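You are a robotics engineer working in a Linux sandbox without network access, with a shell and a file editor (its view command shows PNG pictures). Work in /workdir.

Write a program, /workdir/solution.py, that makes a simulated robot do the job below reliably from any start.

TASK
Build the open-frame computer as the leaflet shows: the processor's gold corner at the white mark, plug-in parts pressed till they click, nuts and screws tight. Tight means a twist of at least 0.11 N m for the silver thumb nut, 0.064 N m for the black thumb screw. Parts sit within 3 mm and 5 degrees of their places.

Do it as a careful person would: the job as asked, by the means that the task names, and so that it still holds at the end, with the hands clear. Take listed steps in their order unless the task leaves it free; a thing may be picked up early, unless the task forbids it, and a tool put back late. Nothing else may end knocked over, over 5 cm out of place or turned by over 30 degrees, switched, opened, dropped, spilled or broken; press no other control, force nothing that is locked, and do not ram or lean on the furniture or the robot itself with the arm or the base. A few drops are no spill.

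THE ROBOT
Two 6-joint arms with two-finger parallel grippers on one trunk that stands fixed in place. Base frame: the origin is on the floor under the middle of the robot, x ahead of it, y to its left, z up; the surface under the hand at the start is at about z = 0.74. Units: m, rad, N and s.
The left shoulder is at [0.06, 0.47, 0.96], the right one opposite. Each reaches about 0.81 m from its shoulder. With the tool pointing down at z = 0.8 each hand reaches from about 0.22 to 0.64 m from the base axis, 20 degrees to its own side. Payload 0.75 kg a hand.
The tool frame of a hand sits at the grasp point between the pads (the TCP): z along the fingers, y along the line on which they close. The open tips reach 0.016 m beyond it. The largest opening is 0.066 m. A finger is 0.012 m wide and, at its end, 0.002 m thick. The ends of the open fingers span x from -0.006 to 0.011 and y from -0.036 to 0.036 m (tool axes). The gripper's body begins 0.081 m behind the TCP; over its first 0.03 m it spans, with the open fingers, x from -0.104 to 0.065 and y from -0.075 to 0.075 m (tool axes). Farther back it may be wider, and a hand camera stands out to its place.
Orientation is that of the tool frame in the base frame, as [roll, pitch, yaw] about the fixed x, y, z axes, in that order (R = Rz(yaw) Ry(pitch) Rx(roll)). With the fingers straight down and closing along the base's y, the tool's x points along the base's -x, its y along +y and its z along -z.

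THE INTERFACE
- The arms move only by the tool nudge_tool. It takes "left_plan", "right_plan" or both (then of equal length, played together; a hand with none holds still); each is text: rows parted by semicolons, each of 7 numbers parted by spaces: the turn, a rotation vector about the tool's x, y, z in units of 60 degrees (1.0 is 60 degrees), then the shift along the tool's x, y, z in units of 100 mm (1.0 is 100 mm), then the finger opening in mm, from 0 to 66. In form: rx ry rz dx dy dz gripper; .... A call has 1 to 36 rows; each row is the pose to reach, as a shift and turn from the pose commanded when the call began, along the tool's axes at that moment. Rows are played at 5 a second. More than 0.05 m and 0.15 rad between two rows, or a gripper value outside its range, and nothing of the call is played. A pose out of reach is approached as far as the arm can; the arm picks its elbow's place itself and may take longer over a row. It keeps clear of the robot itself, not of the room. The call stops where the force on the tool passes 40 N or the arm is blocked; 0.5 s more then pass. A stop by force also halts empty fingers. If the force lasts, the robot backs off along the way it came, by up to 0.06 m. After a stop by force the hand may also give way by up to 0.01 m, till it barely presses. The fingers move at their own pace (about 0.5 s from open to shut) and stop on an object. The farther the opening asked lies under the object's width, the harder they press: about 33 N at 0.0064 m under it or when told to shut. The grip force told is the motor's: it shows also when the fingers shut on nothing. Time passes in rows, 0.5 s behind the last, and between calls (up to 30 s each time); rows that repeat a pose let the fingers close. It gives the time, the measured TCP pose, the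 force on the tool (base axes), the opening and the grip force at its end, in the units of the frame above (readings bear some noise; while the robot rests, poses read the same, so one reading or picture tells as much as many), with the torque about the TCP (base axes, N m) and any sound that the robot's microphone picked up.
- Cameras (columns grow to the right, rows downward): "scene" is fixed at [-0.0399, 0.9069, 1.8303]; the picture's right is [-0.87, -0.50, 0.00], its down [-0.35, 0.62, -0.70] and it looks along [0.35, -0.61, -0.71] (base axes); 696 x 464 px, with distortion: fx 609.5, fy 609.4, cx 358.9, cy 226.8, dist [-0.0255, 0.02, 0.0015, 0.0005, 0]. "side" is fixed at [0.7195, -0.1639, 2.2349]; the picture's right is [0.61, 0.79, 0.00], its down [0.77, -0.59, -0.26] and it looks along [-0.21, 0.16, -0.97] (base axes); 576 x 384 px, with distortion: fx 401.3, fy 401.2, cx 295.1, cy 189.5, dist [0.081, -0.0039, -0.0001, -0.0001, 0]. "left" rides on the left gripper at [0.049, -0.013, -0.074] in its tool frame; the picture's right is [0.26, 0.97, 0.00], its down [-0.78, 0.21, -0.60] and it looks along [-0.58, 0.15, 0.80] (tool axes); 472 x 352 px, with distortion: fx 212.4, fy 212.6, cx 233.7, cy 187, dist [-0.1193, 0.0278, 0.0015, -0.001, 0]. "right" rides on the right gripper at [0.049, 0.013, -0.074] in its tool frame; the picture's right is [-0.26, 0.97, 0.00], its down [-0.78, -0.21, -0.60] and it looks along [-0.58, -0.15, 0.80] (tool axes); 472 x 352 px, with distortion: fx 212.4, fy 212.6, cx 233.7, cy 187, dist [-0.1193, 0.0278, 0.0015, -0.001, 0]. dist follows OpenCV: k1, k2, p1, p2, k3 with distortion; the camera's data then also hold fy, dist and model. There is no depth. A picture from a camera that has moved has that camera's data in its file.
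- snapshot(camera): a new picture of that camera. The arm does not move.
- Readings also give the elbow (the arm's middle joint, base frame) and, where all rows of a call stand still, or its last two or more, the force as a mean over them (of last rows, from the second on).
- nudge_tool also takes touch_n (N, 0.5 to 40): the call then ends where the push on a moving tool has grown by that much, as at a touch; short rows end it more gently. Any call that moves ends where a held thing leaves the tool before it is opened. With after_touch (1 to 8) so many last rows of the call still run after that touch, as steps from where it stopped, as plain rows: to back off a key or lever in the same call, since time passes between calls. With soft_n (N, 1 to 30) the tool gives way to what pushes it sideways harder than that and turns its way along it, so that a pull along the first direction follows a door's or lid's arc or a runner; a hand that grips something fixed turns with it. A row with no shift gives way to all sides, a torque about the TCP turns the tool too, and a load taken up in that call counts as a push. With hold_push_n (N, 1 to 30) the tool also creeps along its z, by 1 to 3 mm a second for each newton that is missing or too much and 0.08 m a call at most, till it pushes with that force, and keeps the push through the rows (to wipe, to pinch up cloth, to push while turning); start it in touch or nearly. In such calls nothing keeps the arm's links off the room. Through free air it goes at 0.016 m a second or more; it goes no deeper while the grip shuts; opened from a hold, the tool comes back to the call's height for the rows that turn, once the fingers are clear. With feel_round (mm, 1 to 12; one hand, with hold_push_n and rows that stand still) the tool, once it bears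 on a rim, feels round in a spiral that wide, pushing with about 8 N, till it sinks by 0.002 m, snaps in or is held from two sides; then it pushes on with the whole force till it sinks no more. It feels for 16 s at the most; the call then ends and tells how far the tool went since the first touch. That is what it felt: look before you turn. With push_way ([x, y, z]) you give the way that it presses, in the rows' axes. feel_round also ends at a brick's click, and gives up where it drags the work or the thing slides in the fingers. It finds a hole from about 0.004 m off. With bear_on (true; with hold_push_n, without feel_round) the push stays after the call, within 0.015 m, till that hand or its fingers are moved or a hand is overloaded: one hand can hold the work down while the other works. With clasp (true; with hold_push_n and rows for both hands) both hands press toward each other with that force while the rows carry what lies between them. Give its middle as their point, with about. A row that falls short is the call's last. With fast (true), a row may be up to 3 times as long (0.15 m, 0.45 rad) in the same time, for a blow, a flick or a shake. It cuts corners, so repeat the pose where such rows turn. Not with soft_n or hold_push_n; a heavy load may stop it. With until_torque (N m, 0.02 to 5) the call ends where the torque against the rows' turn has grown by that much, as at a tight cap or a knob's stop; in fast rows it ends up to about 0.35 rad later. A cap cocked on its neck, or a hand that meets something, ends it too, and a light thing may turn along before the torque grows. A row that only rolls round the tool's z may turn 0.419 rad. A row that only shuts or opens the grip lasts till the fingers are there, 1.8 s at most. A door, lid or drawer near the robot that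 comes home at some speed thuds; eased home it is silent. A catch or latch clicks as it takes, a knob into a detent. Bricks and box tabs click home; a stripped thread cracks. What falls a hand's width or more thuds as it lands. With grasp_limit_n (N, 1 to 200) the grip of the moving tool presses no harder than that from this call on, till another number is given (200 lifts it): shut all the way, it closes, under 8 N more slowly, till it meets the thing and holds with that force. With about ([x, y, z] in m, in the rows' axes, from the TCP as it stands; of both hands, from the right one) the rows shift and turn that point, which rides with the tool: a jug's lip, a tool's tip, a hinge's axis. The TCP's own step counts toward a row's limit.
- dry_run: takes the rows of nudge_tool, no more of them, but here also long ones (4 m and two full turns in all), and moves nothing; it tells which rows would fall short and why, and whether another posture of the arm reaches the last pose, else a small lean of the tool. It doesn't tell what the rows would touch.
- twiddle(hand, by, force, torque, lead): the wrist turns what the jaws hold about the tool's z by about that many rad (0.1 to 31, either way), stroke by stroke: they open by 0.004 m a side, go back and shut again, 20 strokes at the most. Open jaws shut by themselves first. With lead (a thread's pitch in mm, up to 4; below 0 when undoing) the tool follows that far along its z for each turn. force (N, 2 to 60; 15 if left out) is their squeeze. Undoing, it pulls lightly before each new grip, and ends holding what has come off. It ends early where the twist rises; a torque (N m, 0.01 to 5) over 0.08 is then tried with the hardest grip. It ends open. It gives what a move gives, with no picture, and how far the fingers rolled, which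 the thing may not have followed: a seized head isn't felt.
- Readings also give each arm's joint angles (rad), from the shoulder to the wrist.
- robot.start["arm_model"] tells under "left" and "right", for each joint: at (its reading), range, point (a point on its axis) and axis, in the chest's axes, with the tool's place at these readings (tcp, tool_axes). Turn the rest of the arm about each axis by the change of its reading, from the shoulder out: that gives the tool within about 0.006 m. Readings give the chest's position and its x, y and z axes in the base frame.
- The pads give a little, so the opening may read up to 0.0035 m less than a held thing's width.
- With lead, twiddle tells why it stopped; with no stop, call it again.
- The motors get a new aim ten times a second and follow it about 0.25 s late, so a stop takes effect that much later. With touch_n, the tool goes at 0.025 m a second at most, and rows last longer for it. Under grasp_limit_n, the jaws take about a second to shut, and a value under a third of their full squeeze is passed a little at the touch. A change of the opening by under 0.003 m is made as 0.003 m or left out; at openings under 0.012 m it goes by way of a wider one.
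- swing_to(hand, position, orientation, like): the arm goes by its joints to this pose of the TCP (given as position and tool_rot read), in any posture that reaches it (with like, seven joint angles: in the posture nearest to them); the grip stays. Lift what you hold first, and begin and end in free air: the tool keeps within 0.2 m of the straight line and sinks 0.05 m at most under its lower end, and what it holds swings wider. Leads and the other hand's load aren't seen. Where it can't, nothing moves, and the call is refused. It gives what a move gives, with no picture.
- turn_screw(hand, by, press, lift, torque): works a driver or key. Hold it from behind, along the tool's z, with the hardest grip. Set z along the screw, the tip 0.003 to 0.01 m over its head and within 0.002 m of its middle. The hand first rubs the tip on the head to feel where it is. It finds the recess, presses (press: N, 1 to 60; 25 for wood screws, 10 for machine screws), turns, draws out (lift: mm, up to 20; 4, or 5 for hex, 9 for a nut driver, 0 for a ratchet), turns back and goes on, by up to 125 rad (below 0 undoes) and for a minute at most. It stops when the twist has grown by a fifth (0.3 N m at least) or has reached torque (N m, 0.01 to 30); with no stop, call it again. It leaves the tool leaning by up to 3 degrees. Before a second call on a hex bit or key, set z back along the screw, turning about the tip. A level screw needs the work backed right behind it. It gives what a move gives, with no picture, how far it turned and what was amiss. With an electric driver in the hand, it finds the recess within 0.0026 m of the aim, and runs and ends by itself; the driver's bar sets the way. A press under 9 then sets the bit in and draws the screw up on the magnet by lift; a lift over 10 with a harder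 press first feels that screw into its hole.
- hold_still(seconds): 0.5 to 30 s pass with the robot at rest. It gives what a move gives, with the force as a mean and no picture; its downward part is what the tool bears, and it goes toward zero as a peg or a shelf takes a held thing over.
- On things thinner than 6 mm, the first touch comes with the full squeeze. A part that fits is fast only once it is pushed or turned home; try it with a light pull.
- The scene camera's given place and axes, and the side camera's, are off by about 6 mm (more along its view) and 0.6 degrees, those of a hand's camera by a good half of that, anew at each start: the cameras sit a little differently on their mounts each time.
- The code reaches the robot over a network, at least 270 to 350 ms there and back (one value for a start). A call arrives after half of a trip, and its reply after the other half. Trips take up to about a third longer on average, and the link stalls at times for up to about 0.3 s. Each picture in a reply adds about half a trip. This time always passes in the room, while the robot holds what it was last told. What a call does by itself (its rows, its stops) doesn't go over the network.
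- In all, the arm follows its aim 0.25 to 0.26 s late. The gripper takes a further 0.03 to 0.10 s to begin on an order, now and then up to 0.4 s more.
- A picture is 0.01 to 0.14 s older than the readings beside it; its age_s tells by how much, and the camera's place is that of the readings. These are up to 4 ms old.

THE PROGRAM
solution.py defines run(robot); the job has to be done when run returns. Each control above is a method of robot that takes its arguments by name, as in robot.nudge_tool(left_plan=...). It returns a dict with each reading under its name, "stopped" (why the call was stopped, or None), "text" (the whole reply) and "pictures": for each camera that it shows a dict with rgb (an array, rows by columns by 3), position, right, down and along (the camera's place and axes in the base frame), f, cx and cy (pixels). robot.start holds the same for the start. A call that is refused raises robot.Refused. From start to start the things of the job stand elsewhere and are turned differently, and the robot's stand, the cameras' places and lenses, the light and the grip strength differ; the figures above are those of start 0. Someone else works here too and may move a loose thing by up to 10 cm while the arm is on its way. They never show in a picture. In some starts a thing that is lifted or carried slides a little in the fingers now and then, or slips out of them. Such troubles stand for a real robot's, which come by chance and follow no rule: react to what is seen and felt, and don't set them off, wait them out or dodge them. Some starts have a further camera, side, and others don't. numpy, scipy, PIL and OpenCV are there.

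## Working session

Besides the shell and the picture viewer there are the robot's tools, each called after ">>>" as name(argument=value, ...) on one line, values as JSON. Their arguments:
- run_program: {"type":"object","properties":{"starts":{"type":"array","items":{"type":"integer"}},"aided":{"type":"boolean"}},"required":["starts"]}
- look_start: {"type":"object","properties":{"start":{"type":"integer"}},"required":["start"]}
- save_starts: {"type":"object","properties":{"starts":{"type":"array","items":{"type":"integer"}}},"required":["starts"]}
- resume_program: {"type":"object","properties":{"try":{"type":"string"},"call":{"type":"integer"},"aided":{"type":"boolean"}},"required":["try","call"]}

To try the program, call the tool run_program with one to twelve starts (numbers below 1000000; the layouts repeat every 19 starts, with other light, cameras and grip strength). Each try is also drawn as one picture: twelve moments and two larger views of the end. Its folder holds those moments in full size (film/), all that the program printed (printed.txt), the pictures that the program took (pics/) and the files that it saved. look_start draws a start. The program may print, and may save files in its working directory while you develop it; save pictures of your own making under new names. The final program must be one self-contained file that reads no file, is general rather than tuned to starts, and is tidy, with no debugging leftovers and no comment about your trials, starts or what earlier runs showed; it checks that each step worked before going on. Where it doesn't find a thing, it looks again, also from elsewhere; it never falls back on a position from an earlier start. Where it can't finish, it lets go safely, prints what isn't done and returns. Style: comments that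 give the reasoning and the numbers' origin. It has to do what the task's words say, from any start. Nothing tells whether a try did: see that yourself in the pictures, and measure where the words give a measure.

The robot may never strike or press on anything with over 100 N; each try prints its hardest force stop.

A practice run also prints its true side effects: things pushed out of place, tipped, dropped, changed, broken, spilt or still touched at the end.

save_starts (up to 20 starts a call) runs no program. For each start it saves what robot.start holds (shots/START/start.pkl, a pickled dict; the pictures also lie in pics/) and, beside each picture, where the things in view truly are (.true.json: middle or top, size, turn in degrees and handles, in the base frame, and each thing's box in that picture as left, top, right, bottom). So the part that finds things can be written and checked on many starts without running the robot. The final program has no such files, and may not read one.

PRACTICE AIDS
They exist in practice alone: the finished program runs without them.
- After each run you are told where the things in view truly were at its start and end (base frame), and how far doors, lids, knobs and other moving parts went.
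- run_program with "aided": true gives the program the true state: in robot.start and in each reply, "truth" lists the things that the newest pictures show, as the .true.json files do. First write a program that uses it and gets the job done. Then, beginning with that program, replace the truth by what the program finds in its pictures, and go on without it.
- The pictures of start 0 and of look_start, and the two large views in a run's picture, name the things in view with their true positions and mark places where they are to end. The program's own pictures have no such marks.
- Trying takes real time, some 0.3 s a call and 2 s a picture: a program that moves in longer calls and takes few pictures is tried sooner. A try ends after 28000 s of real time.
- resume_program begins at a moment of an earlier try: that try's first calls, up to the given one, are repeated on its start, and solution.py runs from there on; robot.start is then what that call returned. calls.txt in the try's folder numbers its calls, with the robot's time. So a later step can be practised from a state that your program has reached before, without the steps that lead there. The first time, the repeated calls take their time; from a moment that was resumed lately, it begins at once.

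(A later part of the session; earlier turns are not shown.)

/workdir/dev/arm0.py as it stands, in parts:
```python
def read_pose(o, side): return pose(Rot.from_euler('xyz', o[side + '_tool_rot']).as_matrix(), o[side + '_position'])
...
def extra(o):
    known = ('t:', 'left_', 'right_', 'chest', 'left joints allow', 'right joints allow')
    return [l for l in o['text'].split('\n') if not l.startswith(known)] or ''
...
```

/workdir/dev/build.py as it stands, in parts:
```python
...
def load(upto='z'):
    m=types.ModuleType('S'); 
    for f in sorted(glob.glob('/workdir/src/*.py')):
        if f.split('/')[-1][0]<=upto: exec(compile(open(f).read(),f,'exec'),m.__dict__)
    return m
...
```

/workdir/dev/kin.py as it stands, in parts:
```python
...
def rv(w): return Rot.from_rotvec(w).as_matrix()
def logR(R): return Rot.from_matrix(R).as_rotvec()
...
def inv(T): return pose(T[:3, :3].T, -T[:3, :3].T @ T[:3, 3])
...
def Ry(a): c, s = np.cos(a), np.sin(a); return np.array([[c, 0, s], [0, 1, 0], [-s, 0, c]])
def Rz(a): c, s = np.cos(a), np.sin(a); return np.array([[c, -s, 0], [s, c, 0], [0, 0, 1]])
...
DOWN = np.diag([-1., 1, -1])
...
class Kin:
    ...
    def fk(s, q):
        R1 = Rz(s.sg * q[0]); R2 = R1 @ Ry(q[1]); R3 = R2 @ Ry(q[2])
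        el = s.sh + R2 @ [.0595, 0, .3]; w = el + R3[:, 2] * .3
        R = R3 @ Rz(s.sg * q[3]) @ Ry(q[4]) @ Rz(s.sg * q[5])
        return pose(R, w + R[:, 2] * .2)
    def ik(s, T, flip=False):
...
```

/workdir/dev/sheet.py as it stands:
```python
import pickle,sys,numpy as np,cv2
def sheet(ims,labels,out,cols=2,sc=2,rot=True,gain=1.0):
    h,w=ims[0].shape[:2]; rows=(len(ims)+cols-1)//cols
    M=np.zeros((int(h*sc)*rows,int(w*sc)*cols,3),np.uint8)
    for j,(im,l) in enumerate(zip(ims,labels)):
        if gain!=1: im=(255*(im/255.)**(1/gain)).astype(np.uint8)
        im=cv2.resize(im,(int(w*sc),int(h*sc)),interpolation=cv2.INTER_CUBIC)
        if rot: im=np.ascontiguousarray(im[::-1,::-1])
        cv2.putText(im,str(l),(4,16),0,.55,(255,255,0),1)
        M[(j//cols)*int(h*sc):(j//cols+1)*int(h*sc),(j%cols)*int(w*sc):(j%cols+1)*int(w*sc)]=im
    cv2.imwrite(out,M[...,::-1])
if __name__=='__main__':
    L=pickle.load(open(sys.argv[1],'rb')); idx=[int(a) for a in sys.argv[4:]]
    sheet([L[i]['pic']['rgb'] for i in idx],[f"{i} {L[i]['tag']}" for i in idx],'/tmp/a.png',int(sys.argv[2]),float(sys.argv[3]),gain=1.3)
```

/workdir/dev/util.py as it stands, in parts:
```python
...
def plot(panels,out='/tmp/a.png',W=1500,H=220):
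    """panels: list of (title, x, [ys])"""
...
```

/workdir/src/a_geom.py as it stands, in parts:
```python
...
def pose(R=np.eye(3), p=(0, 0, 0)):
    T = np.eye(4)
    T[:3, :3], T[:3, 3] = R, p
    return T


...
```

View /tmp/a.png

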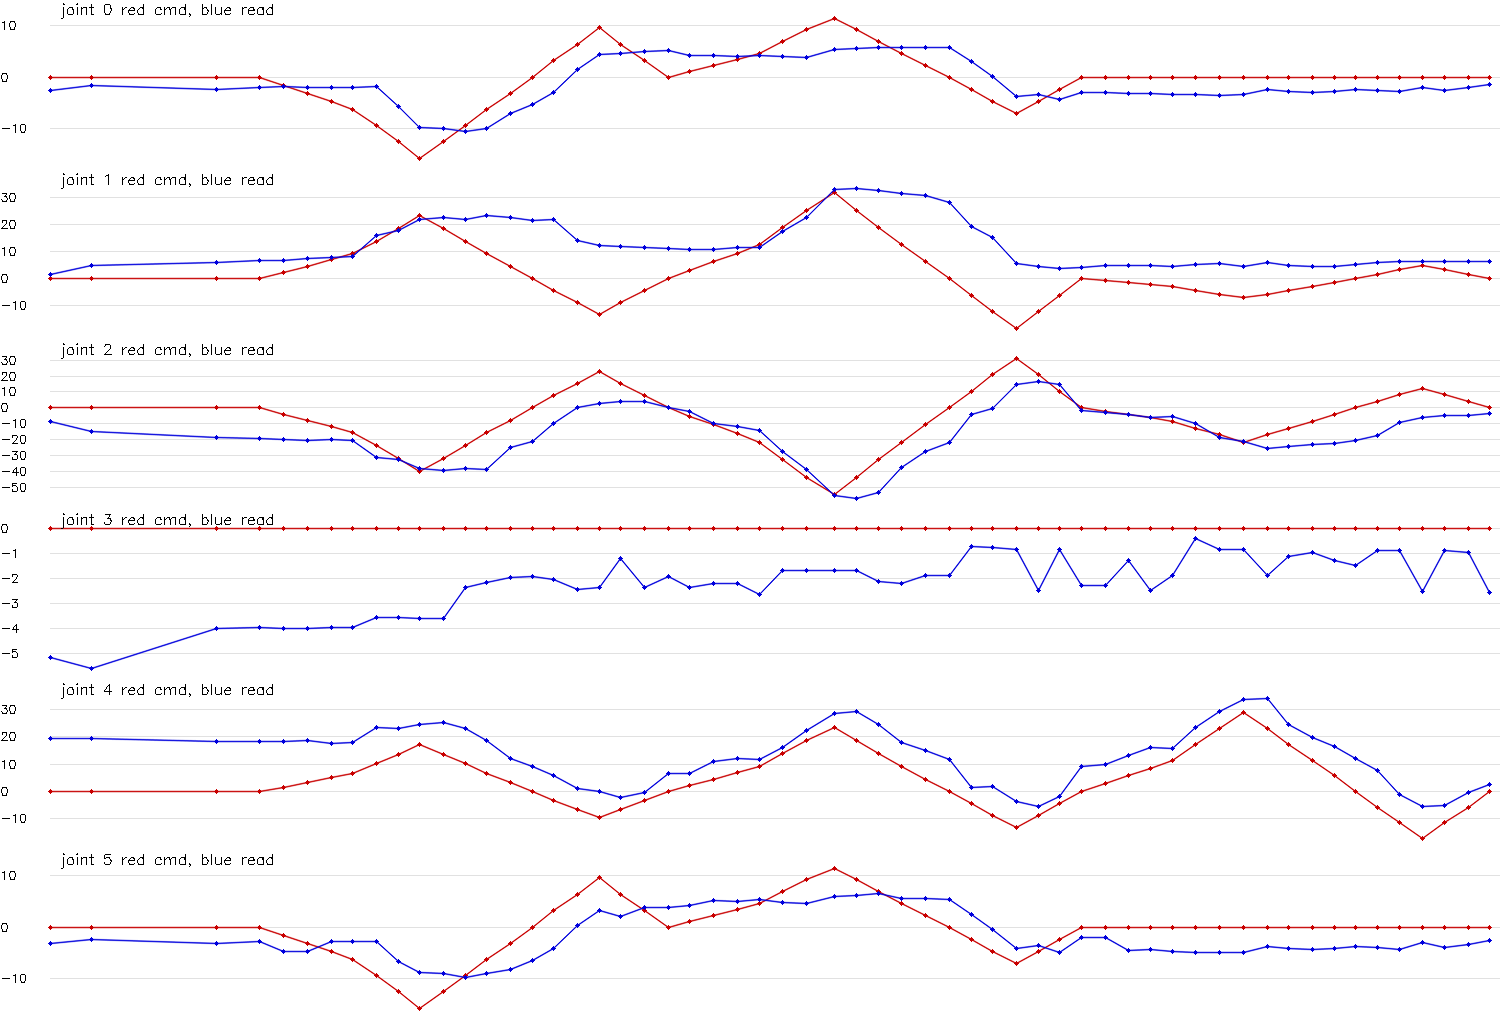

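```bash
cd /workdir; export OMP_NUM_THREADS=1; cat > dev/ident.py <<'E'
import sys; sys.path.insert(0,'/workdir/dev')
from util import *
from scipy.optimize import least_squares
np.set_printoptions(precision=2,suppress=True,linewidth=200)
def axes(side,q):
    k=Kin(side); sg=k.sg
    R1=Rz(sg*q[0]); R2=R1@Ry(q[1]); R3=R2@Ry(q[2]); el=k.sh+R2@[.0595,0,.3]; w=el+R3[:,2]*.3
    R4=R3@Rz(sg*q[3]); R5=R4@Ry(q[4])
    return np.array([k.sh,k.sh,el,w,w,w]),np.array([[0,0,sg],R1[:,1],R1[:,1],sg*R3[:,2],R4[:,1],sg*R5[:,2]])
def jac(side,q):
    P,A=axes(side,q); return np.vstack([np.cross(A,Kin(side).fk(q)[:3,3]-P).T,A.T])
def grav(side,q):
    P,A=axes(side,q); T=Kin(side).fk(q)
    ms=[(.8,(P[1]+P[2])/2,1),(.7,(P[2]+P[3])/2,2),(.7,T[:3,3]+T[:3,:3]@[-.01,0,-.11],5)]
    return np.array([sum(m*np.cross(c-P[j],[0,0,-9.81])@A[j] for m,c,k in ms if k>=j) for j in range(6)])
E
cat > /tmp/t4.py <<'E'
import sys; sys.path.insert(0,'/workdir/dev')
from ident import *
for run in (10,13):
  for side in ('right','left'):
    D=[d for d in pickle.load(open(f'runs/007_start{run}/ctl.pkl','rb')) if d['side']==side]; k=Kin(side)
    T0=read_pose(pickle.load(open(f'shots/{run}/start.pkl','rb')),side)
    qm=np.array([k.ik(d['T']) for d in D]); tau=np.array([jac(side,q).T@np.r_[d['F'],d['M']] for q,d in zip(qm,D)]); G=np.array([grav(side,q) for q in qm])
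    def err(p):
        C0=pose(rv(p[3:6]*1e-3)@T0[:3,:3],T0[:3,3]+p[:3]*1e-3); W=C0@inv(T0)
        return (qm-np.array([k.ik(W@d['cmd']) for d in D]))*1e3,C0
    def res(p): return (err(p)[0]-p[6:12]*tau-p[12:18]*G).ravel()
    r=least_squares(res,np.zeros(18),loss='soft_l1',f_scale=2); p=r.x; E,C0=err(p)
    print(run,side,'C0',p[:6],Rot.from_matrix(C0[:3,:3]).as_euler('xyz'),'mrad/Nm',p[6:12],'grav',p[12:],'rms',res(p).reshape(-1,6).std(0))
    print('   tau 3,97%',np.percentile(tau,3,0),np.percentile(tau,97,0),'E',np.percentile(E,3,0),np.percentile(E,97,0),'meanG',G.mean(0))
    if run==10 and side=='right':
        t=np.arange(len(D)); plot([('j%d red err, blue model'%j,t,[E[:,j],(p[6:12]*tau+p[12:18]*G)[:,j]]) for j in range(6)],H=170)
E
python3 /tmp/t4.py
```

```text
Traceback (most recent call last):
  File "/tmp/t4.py", line 6, in <module>
    T0=read_pose(pickle.load(open(f'shots/{run}/start.pkl','rb')),side)
       ^^^^^^^^^
NameError: name 'read_pose' is not defined. Did you mean: 'cam_pose'?
```

View /tmp/a.png

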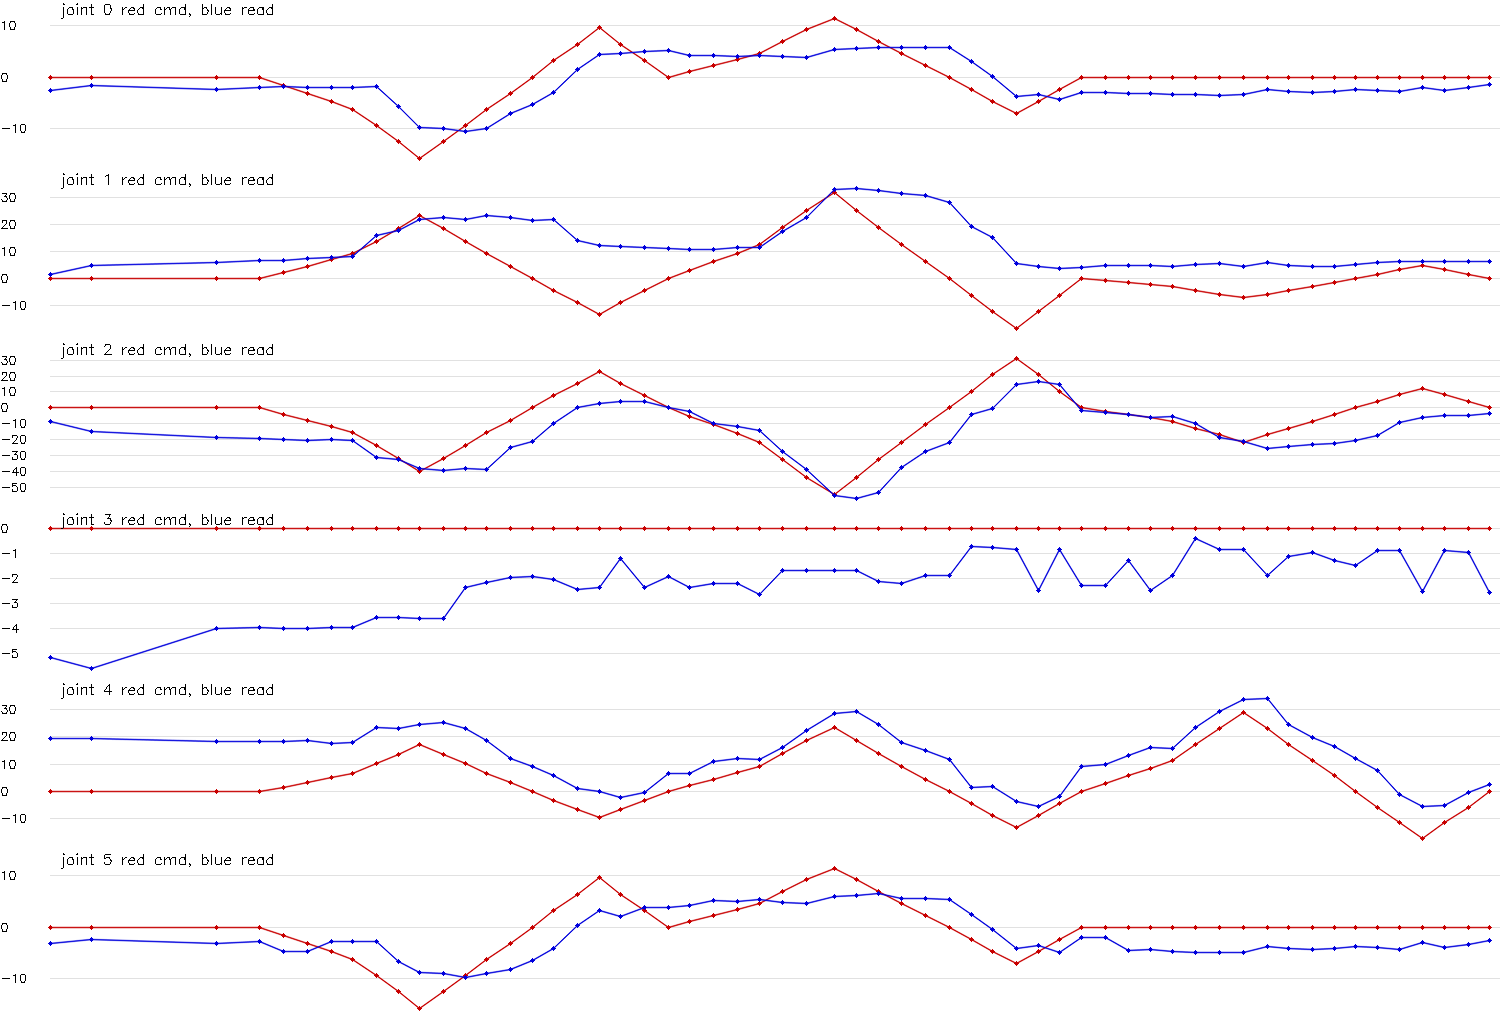

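```bash
cd /workdir; export OMP_NUM_THREADS=1; echo "def read_pose(o, side): return pose(Rot.from_euler('xyz', o[side + '_tool_rot']).as_matrix(), o[side + '_position'])" >> dev/ident.py; python3 /tmp/t4.py
```

```text
10 right C0 [  2.39   1.96   7.44  17.7  -15.45   0.31] [ 3.14  0.   -3.14] mrad/Nm [ 3.26 -1.02  3.    0.84 -0.53 48.52] grav [ 73.69   1.76   5.69  22.87  15.69 -32.98] rms [3.75 9.3  5.6  3.04 4.3  3.75]
   tau 3,97% [-0.68 -1.59 -3.98 -0.42 -2.97 -0.14] [0.88 2.1  3.94 0.43 2.73 0.13] E [ -7.36  -4.5    2.86  -7.76  -7.   -11.79] [ 6.85 28.85 34.01  8.79 11.42  8.45] meanG [0.   5.87 3.01 0.02 0.06 0.  ]
10 left C0 [  0.38  -0.35  11.46 -21.67 -18.34   1.07] [-3.14  0.01  3.14] mrad/Nm [ 5.55 -1.7   3.11 -1.25 -0.99 55.32] grav [-429.51    3.51    2.44   19.87   11.89   27.86] rms [ 4.65 10.81  4.47  3.09  4.13  4.01]
   tau 3,97% [-0.78 -1.2  -3.49 -0.33 -2.75 -0.15] [0.98 1.79 3.62 0.36 2.43 0.14] E [-10.56   4.48  -5.66  -5.23  -7.69 -13.36] [ 7.63 38.25 22.33  9.32  9.51  9.19] meanG [ 0.    5.93  3.02  0.08  0.02 -0.  ]
13 right C0 [  1.35   1.79   8.3   16.03 -17.89   1.84] [ 3.14  0.01 -3.13] mrad/Nm [ 3.79  0.88  2.69 -0.51 -0.48 47.05] grav [-65.97   2.25   4.77  21.01  14.    10.78] rms [ 4.1  10.09  4.78  3.12  4.43  3.64]
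   tau 3,97% [-0.87 -1.23 -3.38 -0.38 -2.68 -0.14] [0.88 1.81 3.47 0.43 2.43 0.14] E [-7.89 -1.25  1.46 -8.8  -7.65 -8.63] [ 6.55 32.67 27.67  7.71  9.19 11.07] meanG [0.   5.87 3.01 0.02 0.06 0.  ]
13 left C0 [  0.59  -0.71  10.07 -18.82 -16.3    2.02] [ 3.14  0.   -3.14] mrad/Nm [ 4.1  -4.45  3.49  0.9  -1.26 58.28] grav [-895.91    3.69    2.38   24.25   12.39   55.91] rms [ 4.66 10.68  4.44  2.78  3.95  4.42]
   tau 3,97% [-0.88 -1.27 -3.97 -0.39 -2.94 -0.11] [1.09 1.9  3.96 0.4  2.64 0.1 ] E [ -7.95   4.09  -7.99  -6.33  -8.73 -11.67] [ 7.71 39.61 25.24 11.19  7.2   7.35] meanG [ 0.    5.93  3.01  0.08  0.02 -0.  ]
```

View /tmp/a.png

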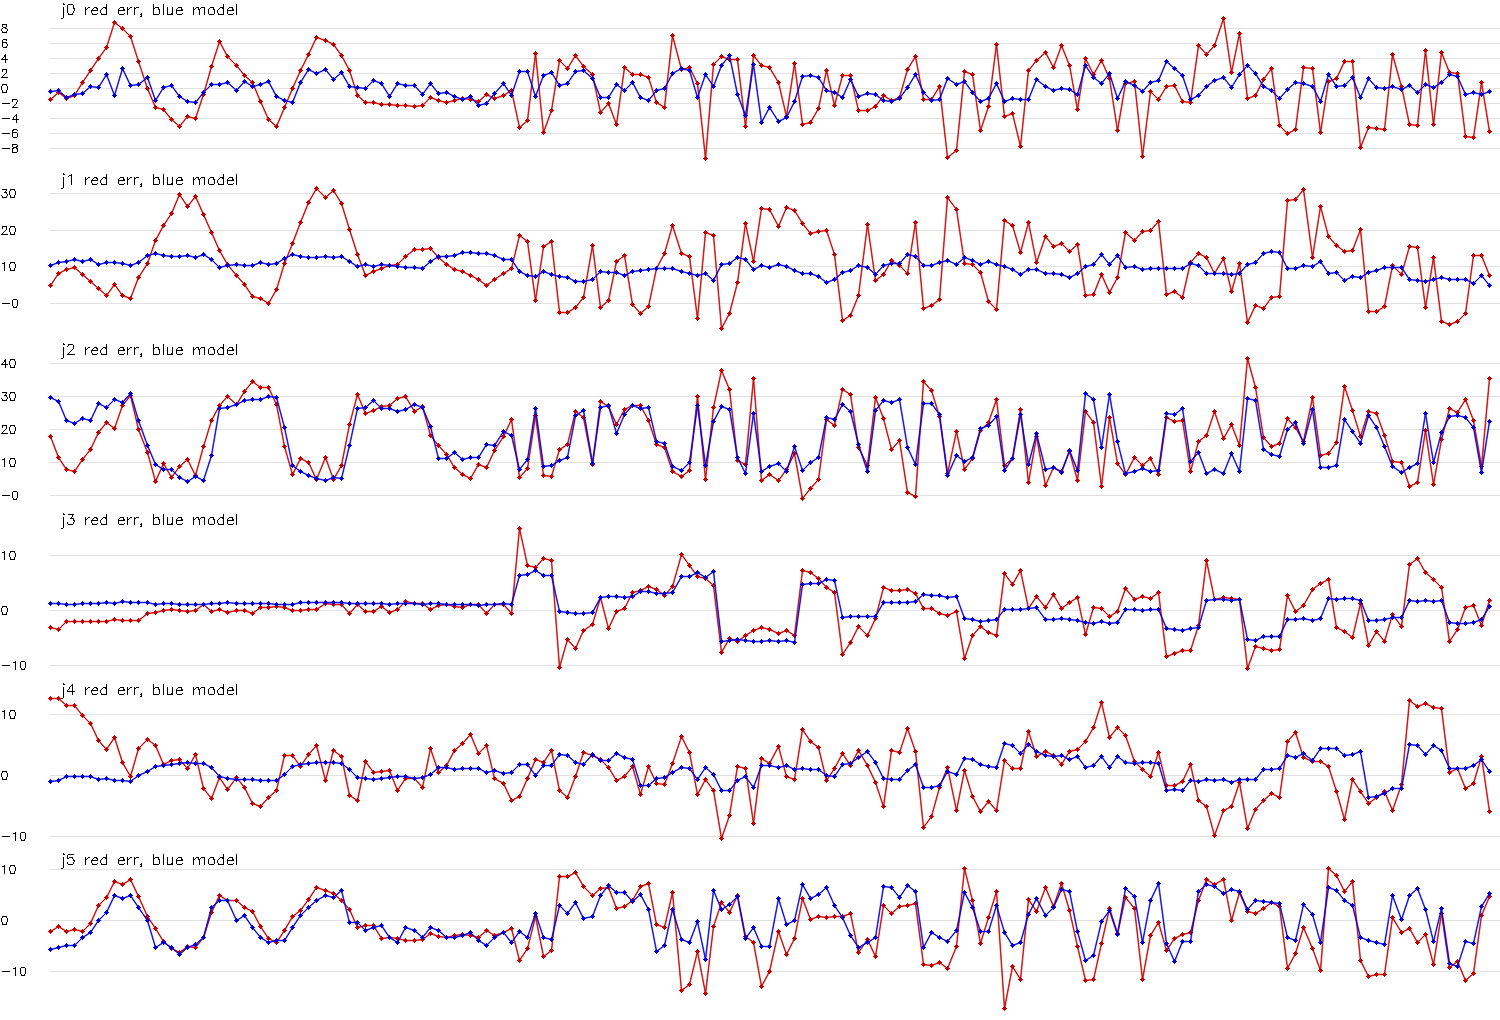

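```bash
cd /workdir; export OMP_NUM_THREADS=1; cat >> /tmp/t4.py <<'E'
    if run==10 and side=='right':
        for i in list(range(8,30,2))+list(range(44,56,2)): print(D[i]['F'],D[i]['M'],E[i])
        Wr=np.array([np.r_[d['F'],d['M']] for d in D])
        # wrench predicted from each joint error
        Ji=np.array([np.linalg.inv(jac(side,q)).T for q in qm])
        for nm,sl in (('F',slice(0,3)),('M',slice(3,6))):
            A=np.concatenate([Ji[:,sl,:]*E[:,None,:],Ji[:,sl,:]*G[:,None,:]*[0,1,1,1,1,0]],2).reshape(-1,12); b=Wr[:,sl].ravel()
            x=np.linalg.lstsq(A,b,rcond=None)[0]; print(nm,x[:6]*1e3,x[6:],'res',(A@x-b).std(),'of',b.std())
E
python3 /tmp/t4.py | sed -n 3,22p
```

```text
[-8.1, -11.6, -1.1] [0.08, -0.06, -0.1] [ 8.71  5.17 20.18 -1.74  6.18  7.75]
[-9.4, -11.8, -2.4] [0.05, -0.08, -0.1] [ 6.88  1.43 30.22 -1.94 -0.14  7.96]
[0.4, 1.9, 1.5] [-0.1, 0.03, 0.0] [-0.04 11.07 12.97 -0.58  5.87  0.79]
[7.1, 9.3, 0.8] [-0.12, 0.0, 0.09] [-2.8  21.36  9.59 -0.01  1.75 -4.07]
[9.9, 11.8, 0.0] [-0.12, 0.02, 0.14] [-5.06 29.8   8.9   0.04  2.59 -6.38]
[10.1, 11.6, -0.2] [-0.11, 0.01, 0.1] [-4.04 29.16  5.94 -0.12  3.4  -5.31]
[4.1, 6.3, -1.1] [0.05, -0.14, -0.05] [ 2.83 19.45 22.81 -0.27 -3.74  1.61]
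[-5.8, -6.9, -2.9] [0.06, -0.09, -0.08] [ 4.2  10.74 30.12 -0.31 -2.35  3.98]
[-7.5, -9.3, -2.4] [-0.02, -0.07, -0.02] [ 1.67  5.19 31.62 -0.1  -1.89  2.61]
[-8.3, -11.1, -1.1] [0.02, -0.07, 0.07] [-1.79  1.53 32.61  0.49 -5.04 -1.12]
[-7.6, -11.9, -1.9] [0.04, -0.09, 0.08] [-5.05  3.87 27.68  0.61 -2.46 -4.4 ]
[-4.2, -5.4, -4.1] [0.03, -0.05, 0.03] [-2.25 12.95 29.97  1.59 -0.44 -3.87]
[-4.0, -6.5, -4.3] [0.05, -0.08, 0.07] [-2.28 14.64 26.96  1.16 -1.91 -3.78]
[4.9, 5.8, 1.0] [-0.06, 0.03, 0.04] [-1.65 12.62 15.17  0.89  0.5  -3.06]
[3.3, 3.1, 1.9] [-0.13, 0.05, 0.07] [-1.64  9.32  8.34  0.75  4.07 -3.04]
[3.4, 3.3, 3.1] [-0.07, 0.02, 0.05] [-1.47  7.67  5.13  1.14  6.74 -2.96]
[0.8, -1.3, 3.2] [-0.1, 0.01, 0.1] [-0.85  4.89  8.6  -0.5   4.87 -2.03]
F [  31.17  131.42  104.94   -3.95 -137.02   21.86] [-0.   -0.21 -0.59 -2.53  1.    0.  ] res 2.3704634512538685 of 5.503960351024667
M [-10.13  -2.31   4.35   0.46   0.91   6.63] [ 0.   -0.09 -0.16 -0.31 -0.31  0.  ] res 0.06195361924814061 of 0.07529042078582004
10 left C0 [  0.38  -0.35  11.46 -21.67 -18.34   1.07] [-3.14  0.01  3.14] mrad/Nm [ 5.55 -1.7   3.11 -1.25 -0.99 55.32] grav [-429.51    3.51    2.44   19.87   11.89   27.86] rms [ 4.65 10.81  4.47  3.09  4.13  4.01]
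```

```bash
cd /workdir; export OMP_NUM_THREADS=1; cat > /tmp/t4.py <<'E'
import sys; sys.path.insert(0,'/workdir/dev')
from ident import *
for run in (10,13):
  for side in ('right','left'):
    D=[d for d in pickle.load(open(f'runs/007_start{run}/ctl.pkl','rb')) if d['side']==side]; k=Kin(side)
    T0=read_pose(pickle.load(open(f'shots/{run}/start.pkl','rb')),side)
    qm=np.array([k.ik(d['T']) for d in D]); G=np.array([grav(side,q) for q in qm]); Js=np.array([jac(side,q) for q in qm]); F=np.array([d['F'] for d in D]); M=np.array([d['M'] for d in D])
    def err(p):
        C0=pose(rv(p[3:6]*1e-3)@T0[:3,:3],T0[:3,3]+p[:3]*1e-3); W=C0@inv(T0)
        return (qm-np.array([k.ik(W@d['cmd']) for d in D]))*1e3,C0
    def taus(p):
        Mw=M*p[19]-np.cross(np.array([d['T'][:3,2] for d in D])*p[18],F)
        return np.einsum('nij,ni->nj',Js,np.c_[F,Mw])
    def res(p): return (err(p)[0]-p[6:12]*taus(p)-p[12:18]*G*[0,1,1,1,1,0]).ravel()
    p0=np.zeros(20); p0[18:]=.2,1; p0[6:12]=10,5,5,30,30,50
    r=least_squares(lambda p:np.r_[res(p),(p[19]-1)*1000],p0,loss='soft_l1',f_scale=2); p=r.x; E,C0=err(p); tau=taus(p)
    print(run,side,'C0',p[:6],'mrad/Nm',p[6:12],'grav',p[12:],'rms',res(p).reshape(-1,6).std(0))
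    print('   tau 3,97%',np.percentile(tau,3,0),np.percentile(tau,97,0),'E',np.percentile(E,3,0),np.percentile(E,97,0))
    if run==10 and side=='right':
        t=np.arange(len(D)); plot([('j%d red err, blue model'%j,t,[E[:,j],(p[6:12]*tau+p[12:18]*G*[0,1,1,1,1,0])[:,j]]) for j in range(6)],H=150)
E
python3 /tmp/t4.py
```

```text
10 right C0 [  1.87   1.57   8.44  18.83 -16.24   0.14] mrad/Nm [ 7.75  6.49  7.93 21.54 20.05 50.86] grav [290.8    2.13   4.71  22.75  12.48  60.23   0.2    1.  ] rms [3.23 3.36 5.16 2.92 4.09 3.6 ]
   tau 3,97% [-0.54 -1.55 -1.23 -0.09 -0.11 -0.14] [0.6  2.56 1.57 0.11 0.12 0.13] E [ -7.19  -1.     1.63  -8.09  -7.57 -11.88] [ 6.47 32.43 31.83  8.54 10.85  8.82]
10 left C0 [  0.27  -0.35  11.54 -21.57 -18.3    0.7 ] mrad/Nm [11.01  7.29  9.08  9.   21.4  55.69] grav [353.61   3.01   2.11  18.15   7.23  65.06   0.2    1.  ] rms [4.11 3.28 4.14 3.   3.52 3.97]
   tau 3,97% [-0.53 -1.57 -0.99 -0.12 -0.15 -0.15] [0.49 2.62 1.34 0.11 0.15 0.14] E [-10.68   4.75  -5.67  -5.08  -7.92 -13.12] [ 7.48 38.49 22.47  9.34  9.16  9.37]
13 right C0 [  0.91   1.41   9.3   16.8  -18.82   1.49] mrad/Nm [ 8.23  6.98  7.91 14.15 22.86 48.03] grav [-87.81   2.54   3.9   18.97   5.28  29.69   0.2    1.  ] rms [3.51 3.06 4.61 2.95 4.09 3.59]
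   tau 3,97% [-0.54 -1.64 -0.99 -0.12 -0.15 -0.14] [0.58 2.52 1.33 0.13 0.16 0.14] E [-7.92  2.29 -0.01 -8.83 -8.8  -8.87] [ 6.54 35.87 25.97  7.83  7.74 10.91]
13 left C0 [  0.6   -0.91   9.77 -18.59 -15.29   1.71] mrad/Nm [ 9.65  7.13  9.82 25.66 24.79 58.72] grav [209.46   2.95   2.32  19.02   9.46  13.07   0.2    1.  ] rms [3.92 3.16 4.67 2.55 3.49 4.39]
   tau 3,97% [-0.61 -1.6  -1.15 -0.1  -0.16 -0.11] [0.6  2.67 1.45 0.09 0.16 0.1 ] E [ -8.05   2.77  -7.07  -6.39  -9.02 -11.27] [ 7.55 38.31 26.26 10.09  6.78  7.49]
```

View /tmp/a.png

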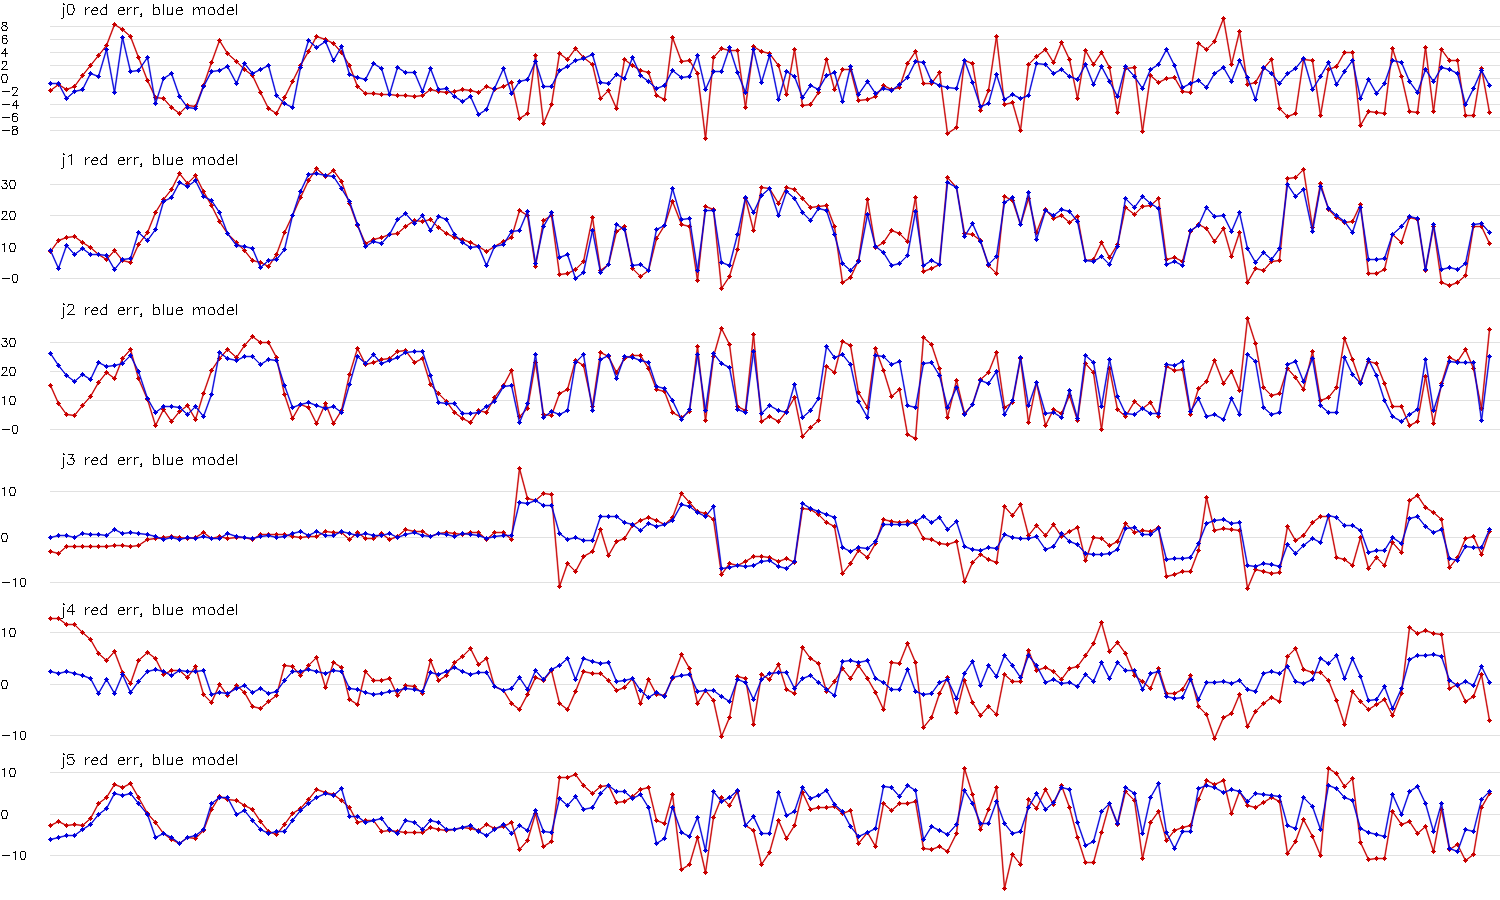

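```bash
cd /workdir; cat > dev/e5.py <<'E'
def run(robot):
    out=[]; side='right'; k=Kin(side)
    T=read_pose(robot.start,side); st={'cmd':pose(DOWN,T[:3,3]+[.0015,.0015,.009])}
    def rec(o,tag,**kw): out.append(dict(side=side,tag=tag,cmd=st['cmd'].copy(),T=read_pose(o,side),F=o[side+'_contact_force'],M=o[side+'_wrist_torque'],t=o['t'],q=o[side+'_joint angles'],text=extra(o),**kw)); return out[-1]['T']
    def rows(Ts,tag,**kw):
        R=[]
        for T in Ts:
            D=inv(st['cmd'])@T; R.append('%.6f %.6f %.6f %.6f %.6f %.6f 66'%(*(logR(D[:3,:3])/(np.pi/3)),*(D[:3,3]*10)))
        o=robot.nudge_tool(right_plan=';'.join(R)); st['cmd']=Ts[-1].copy(); return rec(o,tag,**kw)
    def goq(q,tag,n=1):
        q0=k.ik(st['cmd']); return rows([k.fk(q0+(q-q0)*(i+1)/n) for i in range(n)],tag)
    Q=k.ik(pose(DOWN,[.36,-.06,.92]))
    goq(Q,'arrive',5)
    for i in range(15): rec(robot.hold_still(seconds=.5),'still')
    Q2=k.ik(pose(DOWN,[.36,-.06,.97])); goq(Q2,'arrive',3)
    for i in range(15): rec(robot.hold_still(seconds=.5),'still')
    goq(Q,'arrive',3)
    for i in range(5): rec(robot.hold_still(seconds=3),'still')
    for j in range(6):
        for d in list(range(0,36,3))+list(range(36,-36,-3))+list(range(-36,1,3)):
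            goq(Q+np.eye(6)[j]*d*.001,'ramp%d'%j)
    rng=np.random.default_rng(0); A=np.array([8,18,18,10,10,10])*.001
    for amp,n,hold in ((1.6,8,1),(2.5,12,1),(1.6,8,2),(2.,16,2)):
        for i in range(12):
            q=Q+rng.normal(size=6)*.01
            rows([k.fk(q+A*amp*(1-m/n)*(-1)**m) for m in range(n+1) for h in range(hold)],'dith%g_%d_%d'%(amp,n,hold))
    pickle.dump(out,open('ctl.pkl','wb'))
E
cat dev/kin.py dev/arm0.py dev/e5.py > solution.py
```

```text
(no output)
```

>>> run_program(starts=[10])

```text
start 10: the program crashed; ended at 378 s after 333 calls; force stops 0; side effects: none; picture: runs/008_start10/film.png
truly, at the start (base frame, m): processor middle [0.297, 0.375, 0.756], turned -90.0 degrees; red socket frame middle [0.362, -0.255, 0.757], turned -90.0 degrees; cooler fan middle [0.6, 0.421, 0.786], turned 121.0 degrees; silver thumb nut middle [0.309, -0.215, 0.753], turned -172.0 degrees; silver thumb nut middle [0.25, -0.281, 0.749], turned -86.0 degrees; gold heat shield middle [0.357, 0.375, 0.752], turned -90.0 degrees; memory module middle [0.362, 0.28, 0.765], turned -90.0 degrees; memory module middle [0.362, 0.232, 0.765], turned -90.0 degrees; tower cooler middle [0.512, 0.37, 0.807], turned -90.0 degrees; sound card middle [0.439, -0.328, 0.8], turned -90.0 degrees; graphics card middle [0.517, -0.299, 0.8], turned -90.0 degrees; black thumb screw middle [0.297, -0.33, 0.759], turned -90.0 degrees; black thumb screw middle [0.27, -0.363, 0.753], turned 65.0 degrees; purple system disk middle [0.512, 0.245, 0.796], turned -90.0 degrees; open computer frame middle [0.407, 0.01, 0.801], turned -90.0 degrees; card holder middle [0.412, -0.3, 0.761], turned -90.0 degrees
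truly, at the end (base frame, m): processor middle [0.297, 0.375, 0.756], turned -90.0 degrees; red socket frame middle [0.362, -0.255, 0.757], turned -90.0 degrees; cooler fan middle [0.6, 0.421, 0.786], turned 121.0 degrees; silver thumb nut middle [0.309, -0.215, 0.753], turned -172.0 degrees; silver thumb nut middle [0.25, -0.281, 0.749], turned -86.0 degrees; gold heat shield middle [0.357, 0.375, 0.752], turned -90.0 degrees; memory module middle [0.362, 0.28, 0.765], turned -90.0 degrees; memory module middle [0.362, 0.232, 0.765], turned -90.0 degrees; tower cooler middle [0.512, 0.37, 0.807], turned -90.0 degrees; sound card middle [0.439, -0.328, 0.8], turned -90.0 degrees; graphics card middle [0.517, -0.299, 0.8], turned -90.0 degrees; black thumb screw middle [0.297, -0.33, 0.759], turned -90.0 degrees; black thumb screw middle [0.27, -0.363, 0.753], turned 65.0 degrees; purple system disk middle [0.512, 0.245, 0.796], turned -90.0 degrees; open computer frame middle [0.407, 0.01, 0.801], turned -90.0 degrees; card holder middle [0.412, -0.3, 0.761], turned -90.0 degrees
Traceback (most recent call last):
  File "solution.py", line 121, in run
    rows([k.fk(q+A*amp*(1-m/n)*(-1)**m) for m in range(n+1) for h in range(hold)],'dith%g_%d_%d'%(amp,n,hold))
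    ~~~~^^^^^^^^^^^^^^^^^^^^^^^^^^^^^^^^^^^^^^^^^^^^^^^^^^^^^^^^^^^^^^^^^^^^^^^^^^^^^^^^^^^^^^^^^^^^^^^^^^^^^^
  File "solution.py", line 104, in rows
    o=robot.nudge_tool(right_plan=';'.join(R)); st['cmd']=Ts[-1].copy(); return rec(o,tag,**kw)
Refused: row 2 steps farther than a row can; nothing moved
```

```bash
cd /workdir; export OMP_NUM_THREADS=1; cat > /tmp/t5.py <<'E'
import sys; sys.path.insert(0,'/workdir/dev')
from ident import *
D=pickle.load(open('runs/008_start10/ctl.pkl','rb')); side='right'; k=Kin(side)
def tau(d): q=k.ik(d['T']); return jac(side,q).T@np.r_[d['F'],d['M']-np.cross(d['T'][:3,2]*.2,d['F'])]
E=lambda d:(k.ik(d['T'])-k.ik(d['cmd']))*1e3
A=D[:38]; t=[d['t'] for d in A]; P=[('still: err j0 j1 j2 j4',t,[[E(d)[j] for d in A] for j in (0,1,2,4)]),('tau',t,[[tau(d)[j] for d in A] for j in (0,1,2,4)])]
for j in range(6):
    A=[d for d in D if d['tag']=='ramp%d'%j]; q0=k.ik(A[0]['cmd'])[j]
    P.append(('ramp %d cmd, read, cmd+c*tau'%j,[d['t'] for d in A],[[(k.ik(d['cmd'])[j]-q0)*1e3 for d in A],[(k.ik(d['T'])[j]-q0)*1e3 for d in A],[tau(d)[j]*[10,7,9,50,30,50][j] for d in A]]))
plot(P,H=170)
for tag in dict.fromkeys(d['tag'] for d in D if d['tag'].startswith('dith')):
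    A=[d for d in D if d['tag']==tag]; e=np.array([E(d) for d in A]); x=np.array([(d['T']-d['cmd'])[:3,3]*1e3 for d in A])
    print(tag,'mean',e.mean(0),'sd',e.std(0),'xyz sd',x.std(0),'dt',A[1]['t']-A[0]['t'])
E
python3 /tmp/t5.py
```

```text
Traceback (most recent call last):
  File "/tmp/t5.py", line 3, in <module>
    D=pickle.load(open('runs/008_start10/ctl.pkl','rb')); side='right'; k=Kin(side)
                  ~~~~^^^^^^^^^^^^^^^^^^^^^^^^^^^^^^^^^
FileNotFoundError: [Errno 2] No such file or directory: 'runs/008_start10/ctl.pkl'
```

View /tmp/a.png

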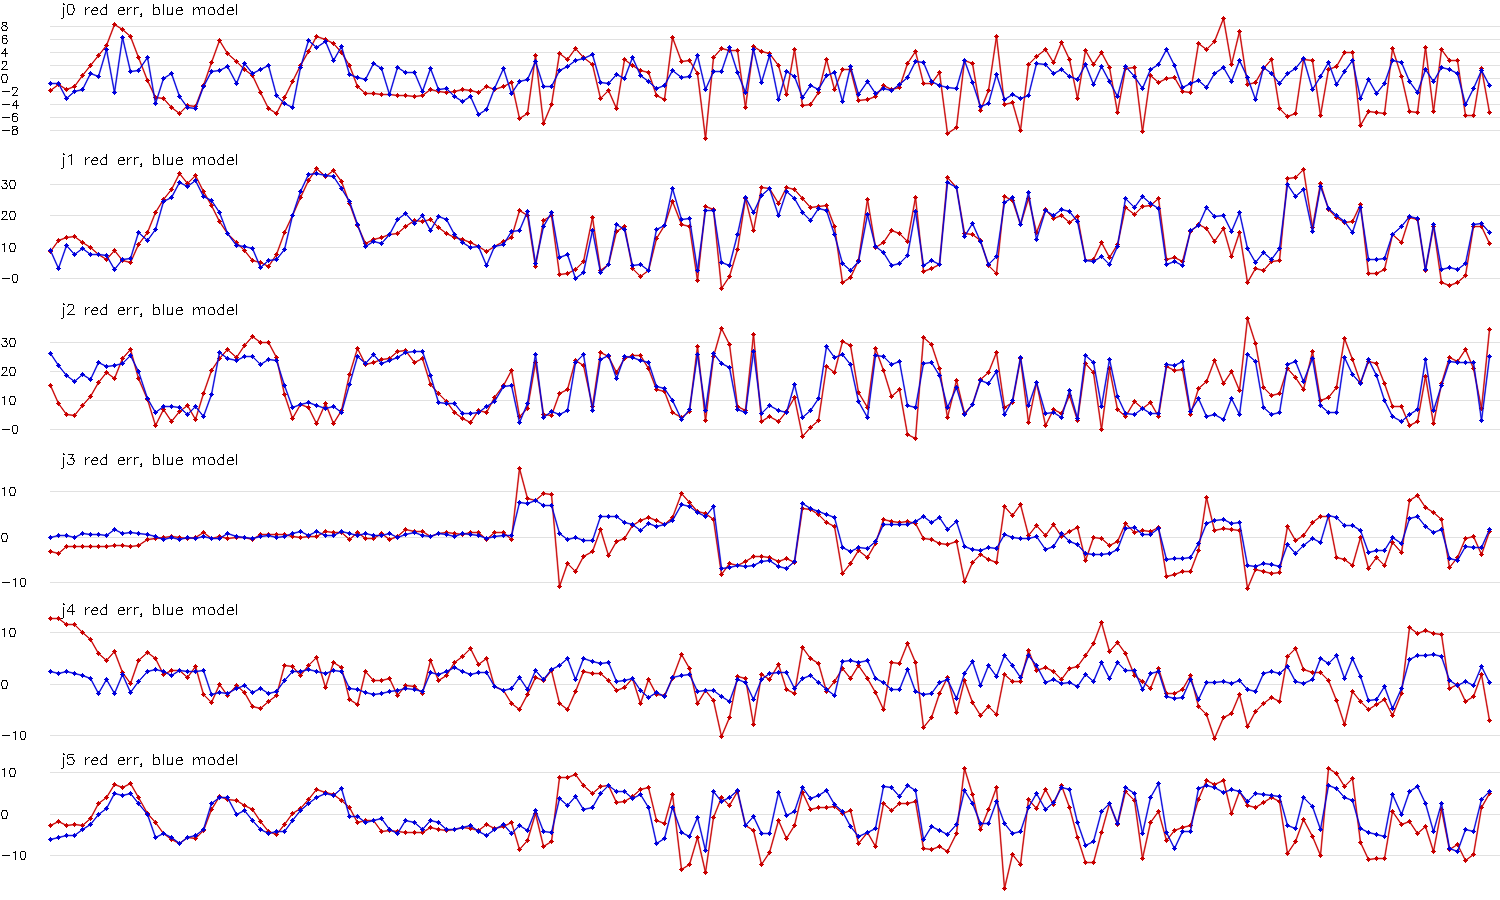

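```bash
cd /workdir; sed -i 's/A=np.array(\[8,18,18,10,10,10\])/A=np.array([8,18,-18,-10,10,-10])/; s/((1.6,8,1),(2.5,12,1),(1.6,8,2),(2.,16,2))/((1.6,8,1),(2.5,12,1),(1.3,8,2),(1.5,16,2))/' dev/e5.py; cat dev/kin.py dev/arm0.py dev/e5.py > solution.py; sed -i "s#runs/008_start10#runs/009_start10#" /tmp/t5.py
```

```text
(no output)
```

>>> run_program(starts=[10])

```text
start 10: the program ran to its end; ended at 595 s after 380 calls; force stops 0; side effects: none; picture: runs/009_start10/film.png
truly, at the start (base frame, m): processor middle [0.297, 0.375, 0.756], turned -90.0 degrees; red socket frame middle [0.362, -0.255, 0.757], turned -90.0 degrees; cooler fan middle [0.6, 0.421, 0.786], turned 121.0 degrees; silver thumb nut middle [0.309, -0.215, 0.753], turned -172.0 degrees; silver thumb nut middle [0.25, -0.281, 0.749], turned -86.0 degrees; gold heat shield middle [0.357, 0.375, 0.752], turned -90.0 degrees; memory module middle [0.362, 0.28, 0.765], turned -90.0 degrees; memory module middle [0.362, 0.232, 0.765], turned -90.0 degrees; tower cooler middle [0.512, 0.37, 0.807], turned -90.0 degrees; sound card middle [0.439, -0.328, 0.8], turned -90.0 degrees; graphics card middle [0.517, -0.299, 0.8], turned -90.0 degrees; black thumb screw middle [0.297, -0.33, 0.759], turned -90.0 degrees; black thumb screw middle [0.27, -0.363, 0.753], turned 65.0 degrees; purple system disk middle [0.512, 0.245, 0.796], turned -90.0 degrees; open computer frame middle [0.407, 0.01, 0.801], turned -90.0 degrees; card holder middle [0.412, -0.3, 0.761], turned -90.0 degrees
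truly, at the end (base frame, m): processor middle [0.297, 0.375, 0.756], turned -90.0 degrees; red socket frame middle [0.362, -0.255, 0.757], turned -90.0 degrees; cooler fan middle [0.6, 0.421, 0.786], turned 121.0 degrees; silver thumb nut middle [0.309, -0.215, 0.753], turned -172.0 degrees; silver thumb nut middle [0.25, -0.281, 0.749], turned -86.0 degrees; gold heat shield middle [0.357, 0.375, 0.752], turned -90.0 degrees; memory module middle [0.362, 0.28, 0.765], turned -90.0 degrees; memory module middle [0.362, 0.232, 0.765], turned -90.0 degrees; tower cooler middle [0.512, 0.37, 0.807], turned -90.0 degrees; sound card middle [0.439, -0.328, 0.8], turned -90.0 degrees; graphics card middle [0.517, -0.299, 0.8], turned -90.0 degrees; black thumb screw middle [0.297, -0.33, 0.759], turned -90.0 degrees; black thumb screw middle [0.27, -0.363, 0.753], turned 65.0 degrees; purple system disk middle [0.512, 0.245, 0.796], turned -90.0 degrees; open computer frame middle [0.407, 0.01, 0.801], turned -90.0 degrees; card holder middle [0.412, -0.3, 0.761], turned -90.0 degrees
```

```bash
cd /workdir; export OMP_NUM_THREADS=1; rm /tmp/a.png; python3 /tmp/t5.py
```

```text
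dith1.6_8_1 mean [ 1.34 20.06 18.92 -2.23 -7.25 -2.7 ] sd [1.36 2.44 2.73 1.48 2.56 1.33] xyz sd [0.87 0.6  1.36] dt 2.599999999999966
dith2.5_12_1 mean [ 1.15 17.95 17.64 -1.22 -5.92 -2.4 ] sd [1.26 1.67 2.91 1.4  2.8  1.42] xyz sd [0.62 0.61 1.02] dt 3.5
dith1.3_8_2 mean [ 1.79 18.35 18.12 -2.   -6.93 -2.15] sd [1.01 2.56 3.02 1.43 2.69 1.26] xyz sd [0.73 0.55 0.93] dt 4.5
dith1.5_16_2 mean [ 0.85 16.72 17.68 -1.65 -6.3  -2.31] sd [0.75 1.51 2.1  1.63 3.48 1.49] xyz sd [0.64 0.68 0.45] dt 7.699999999999989
```

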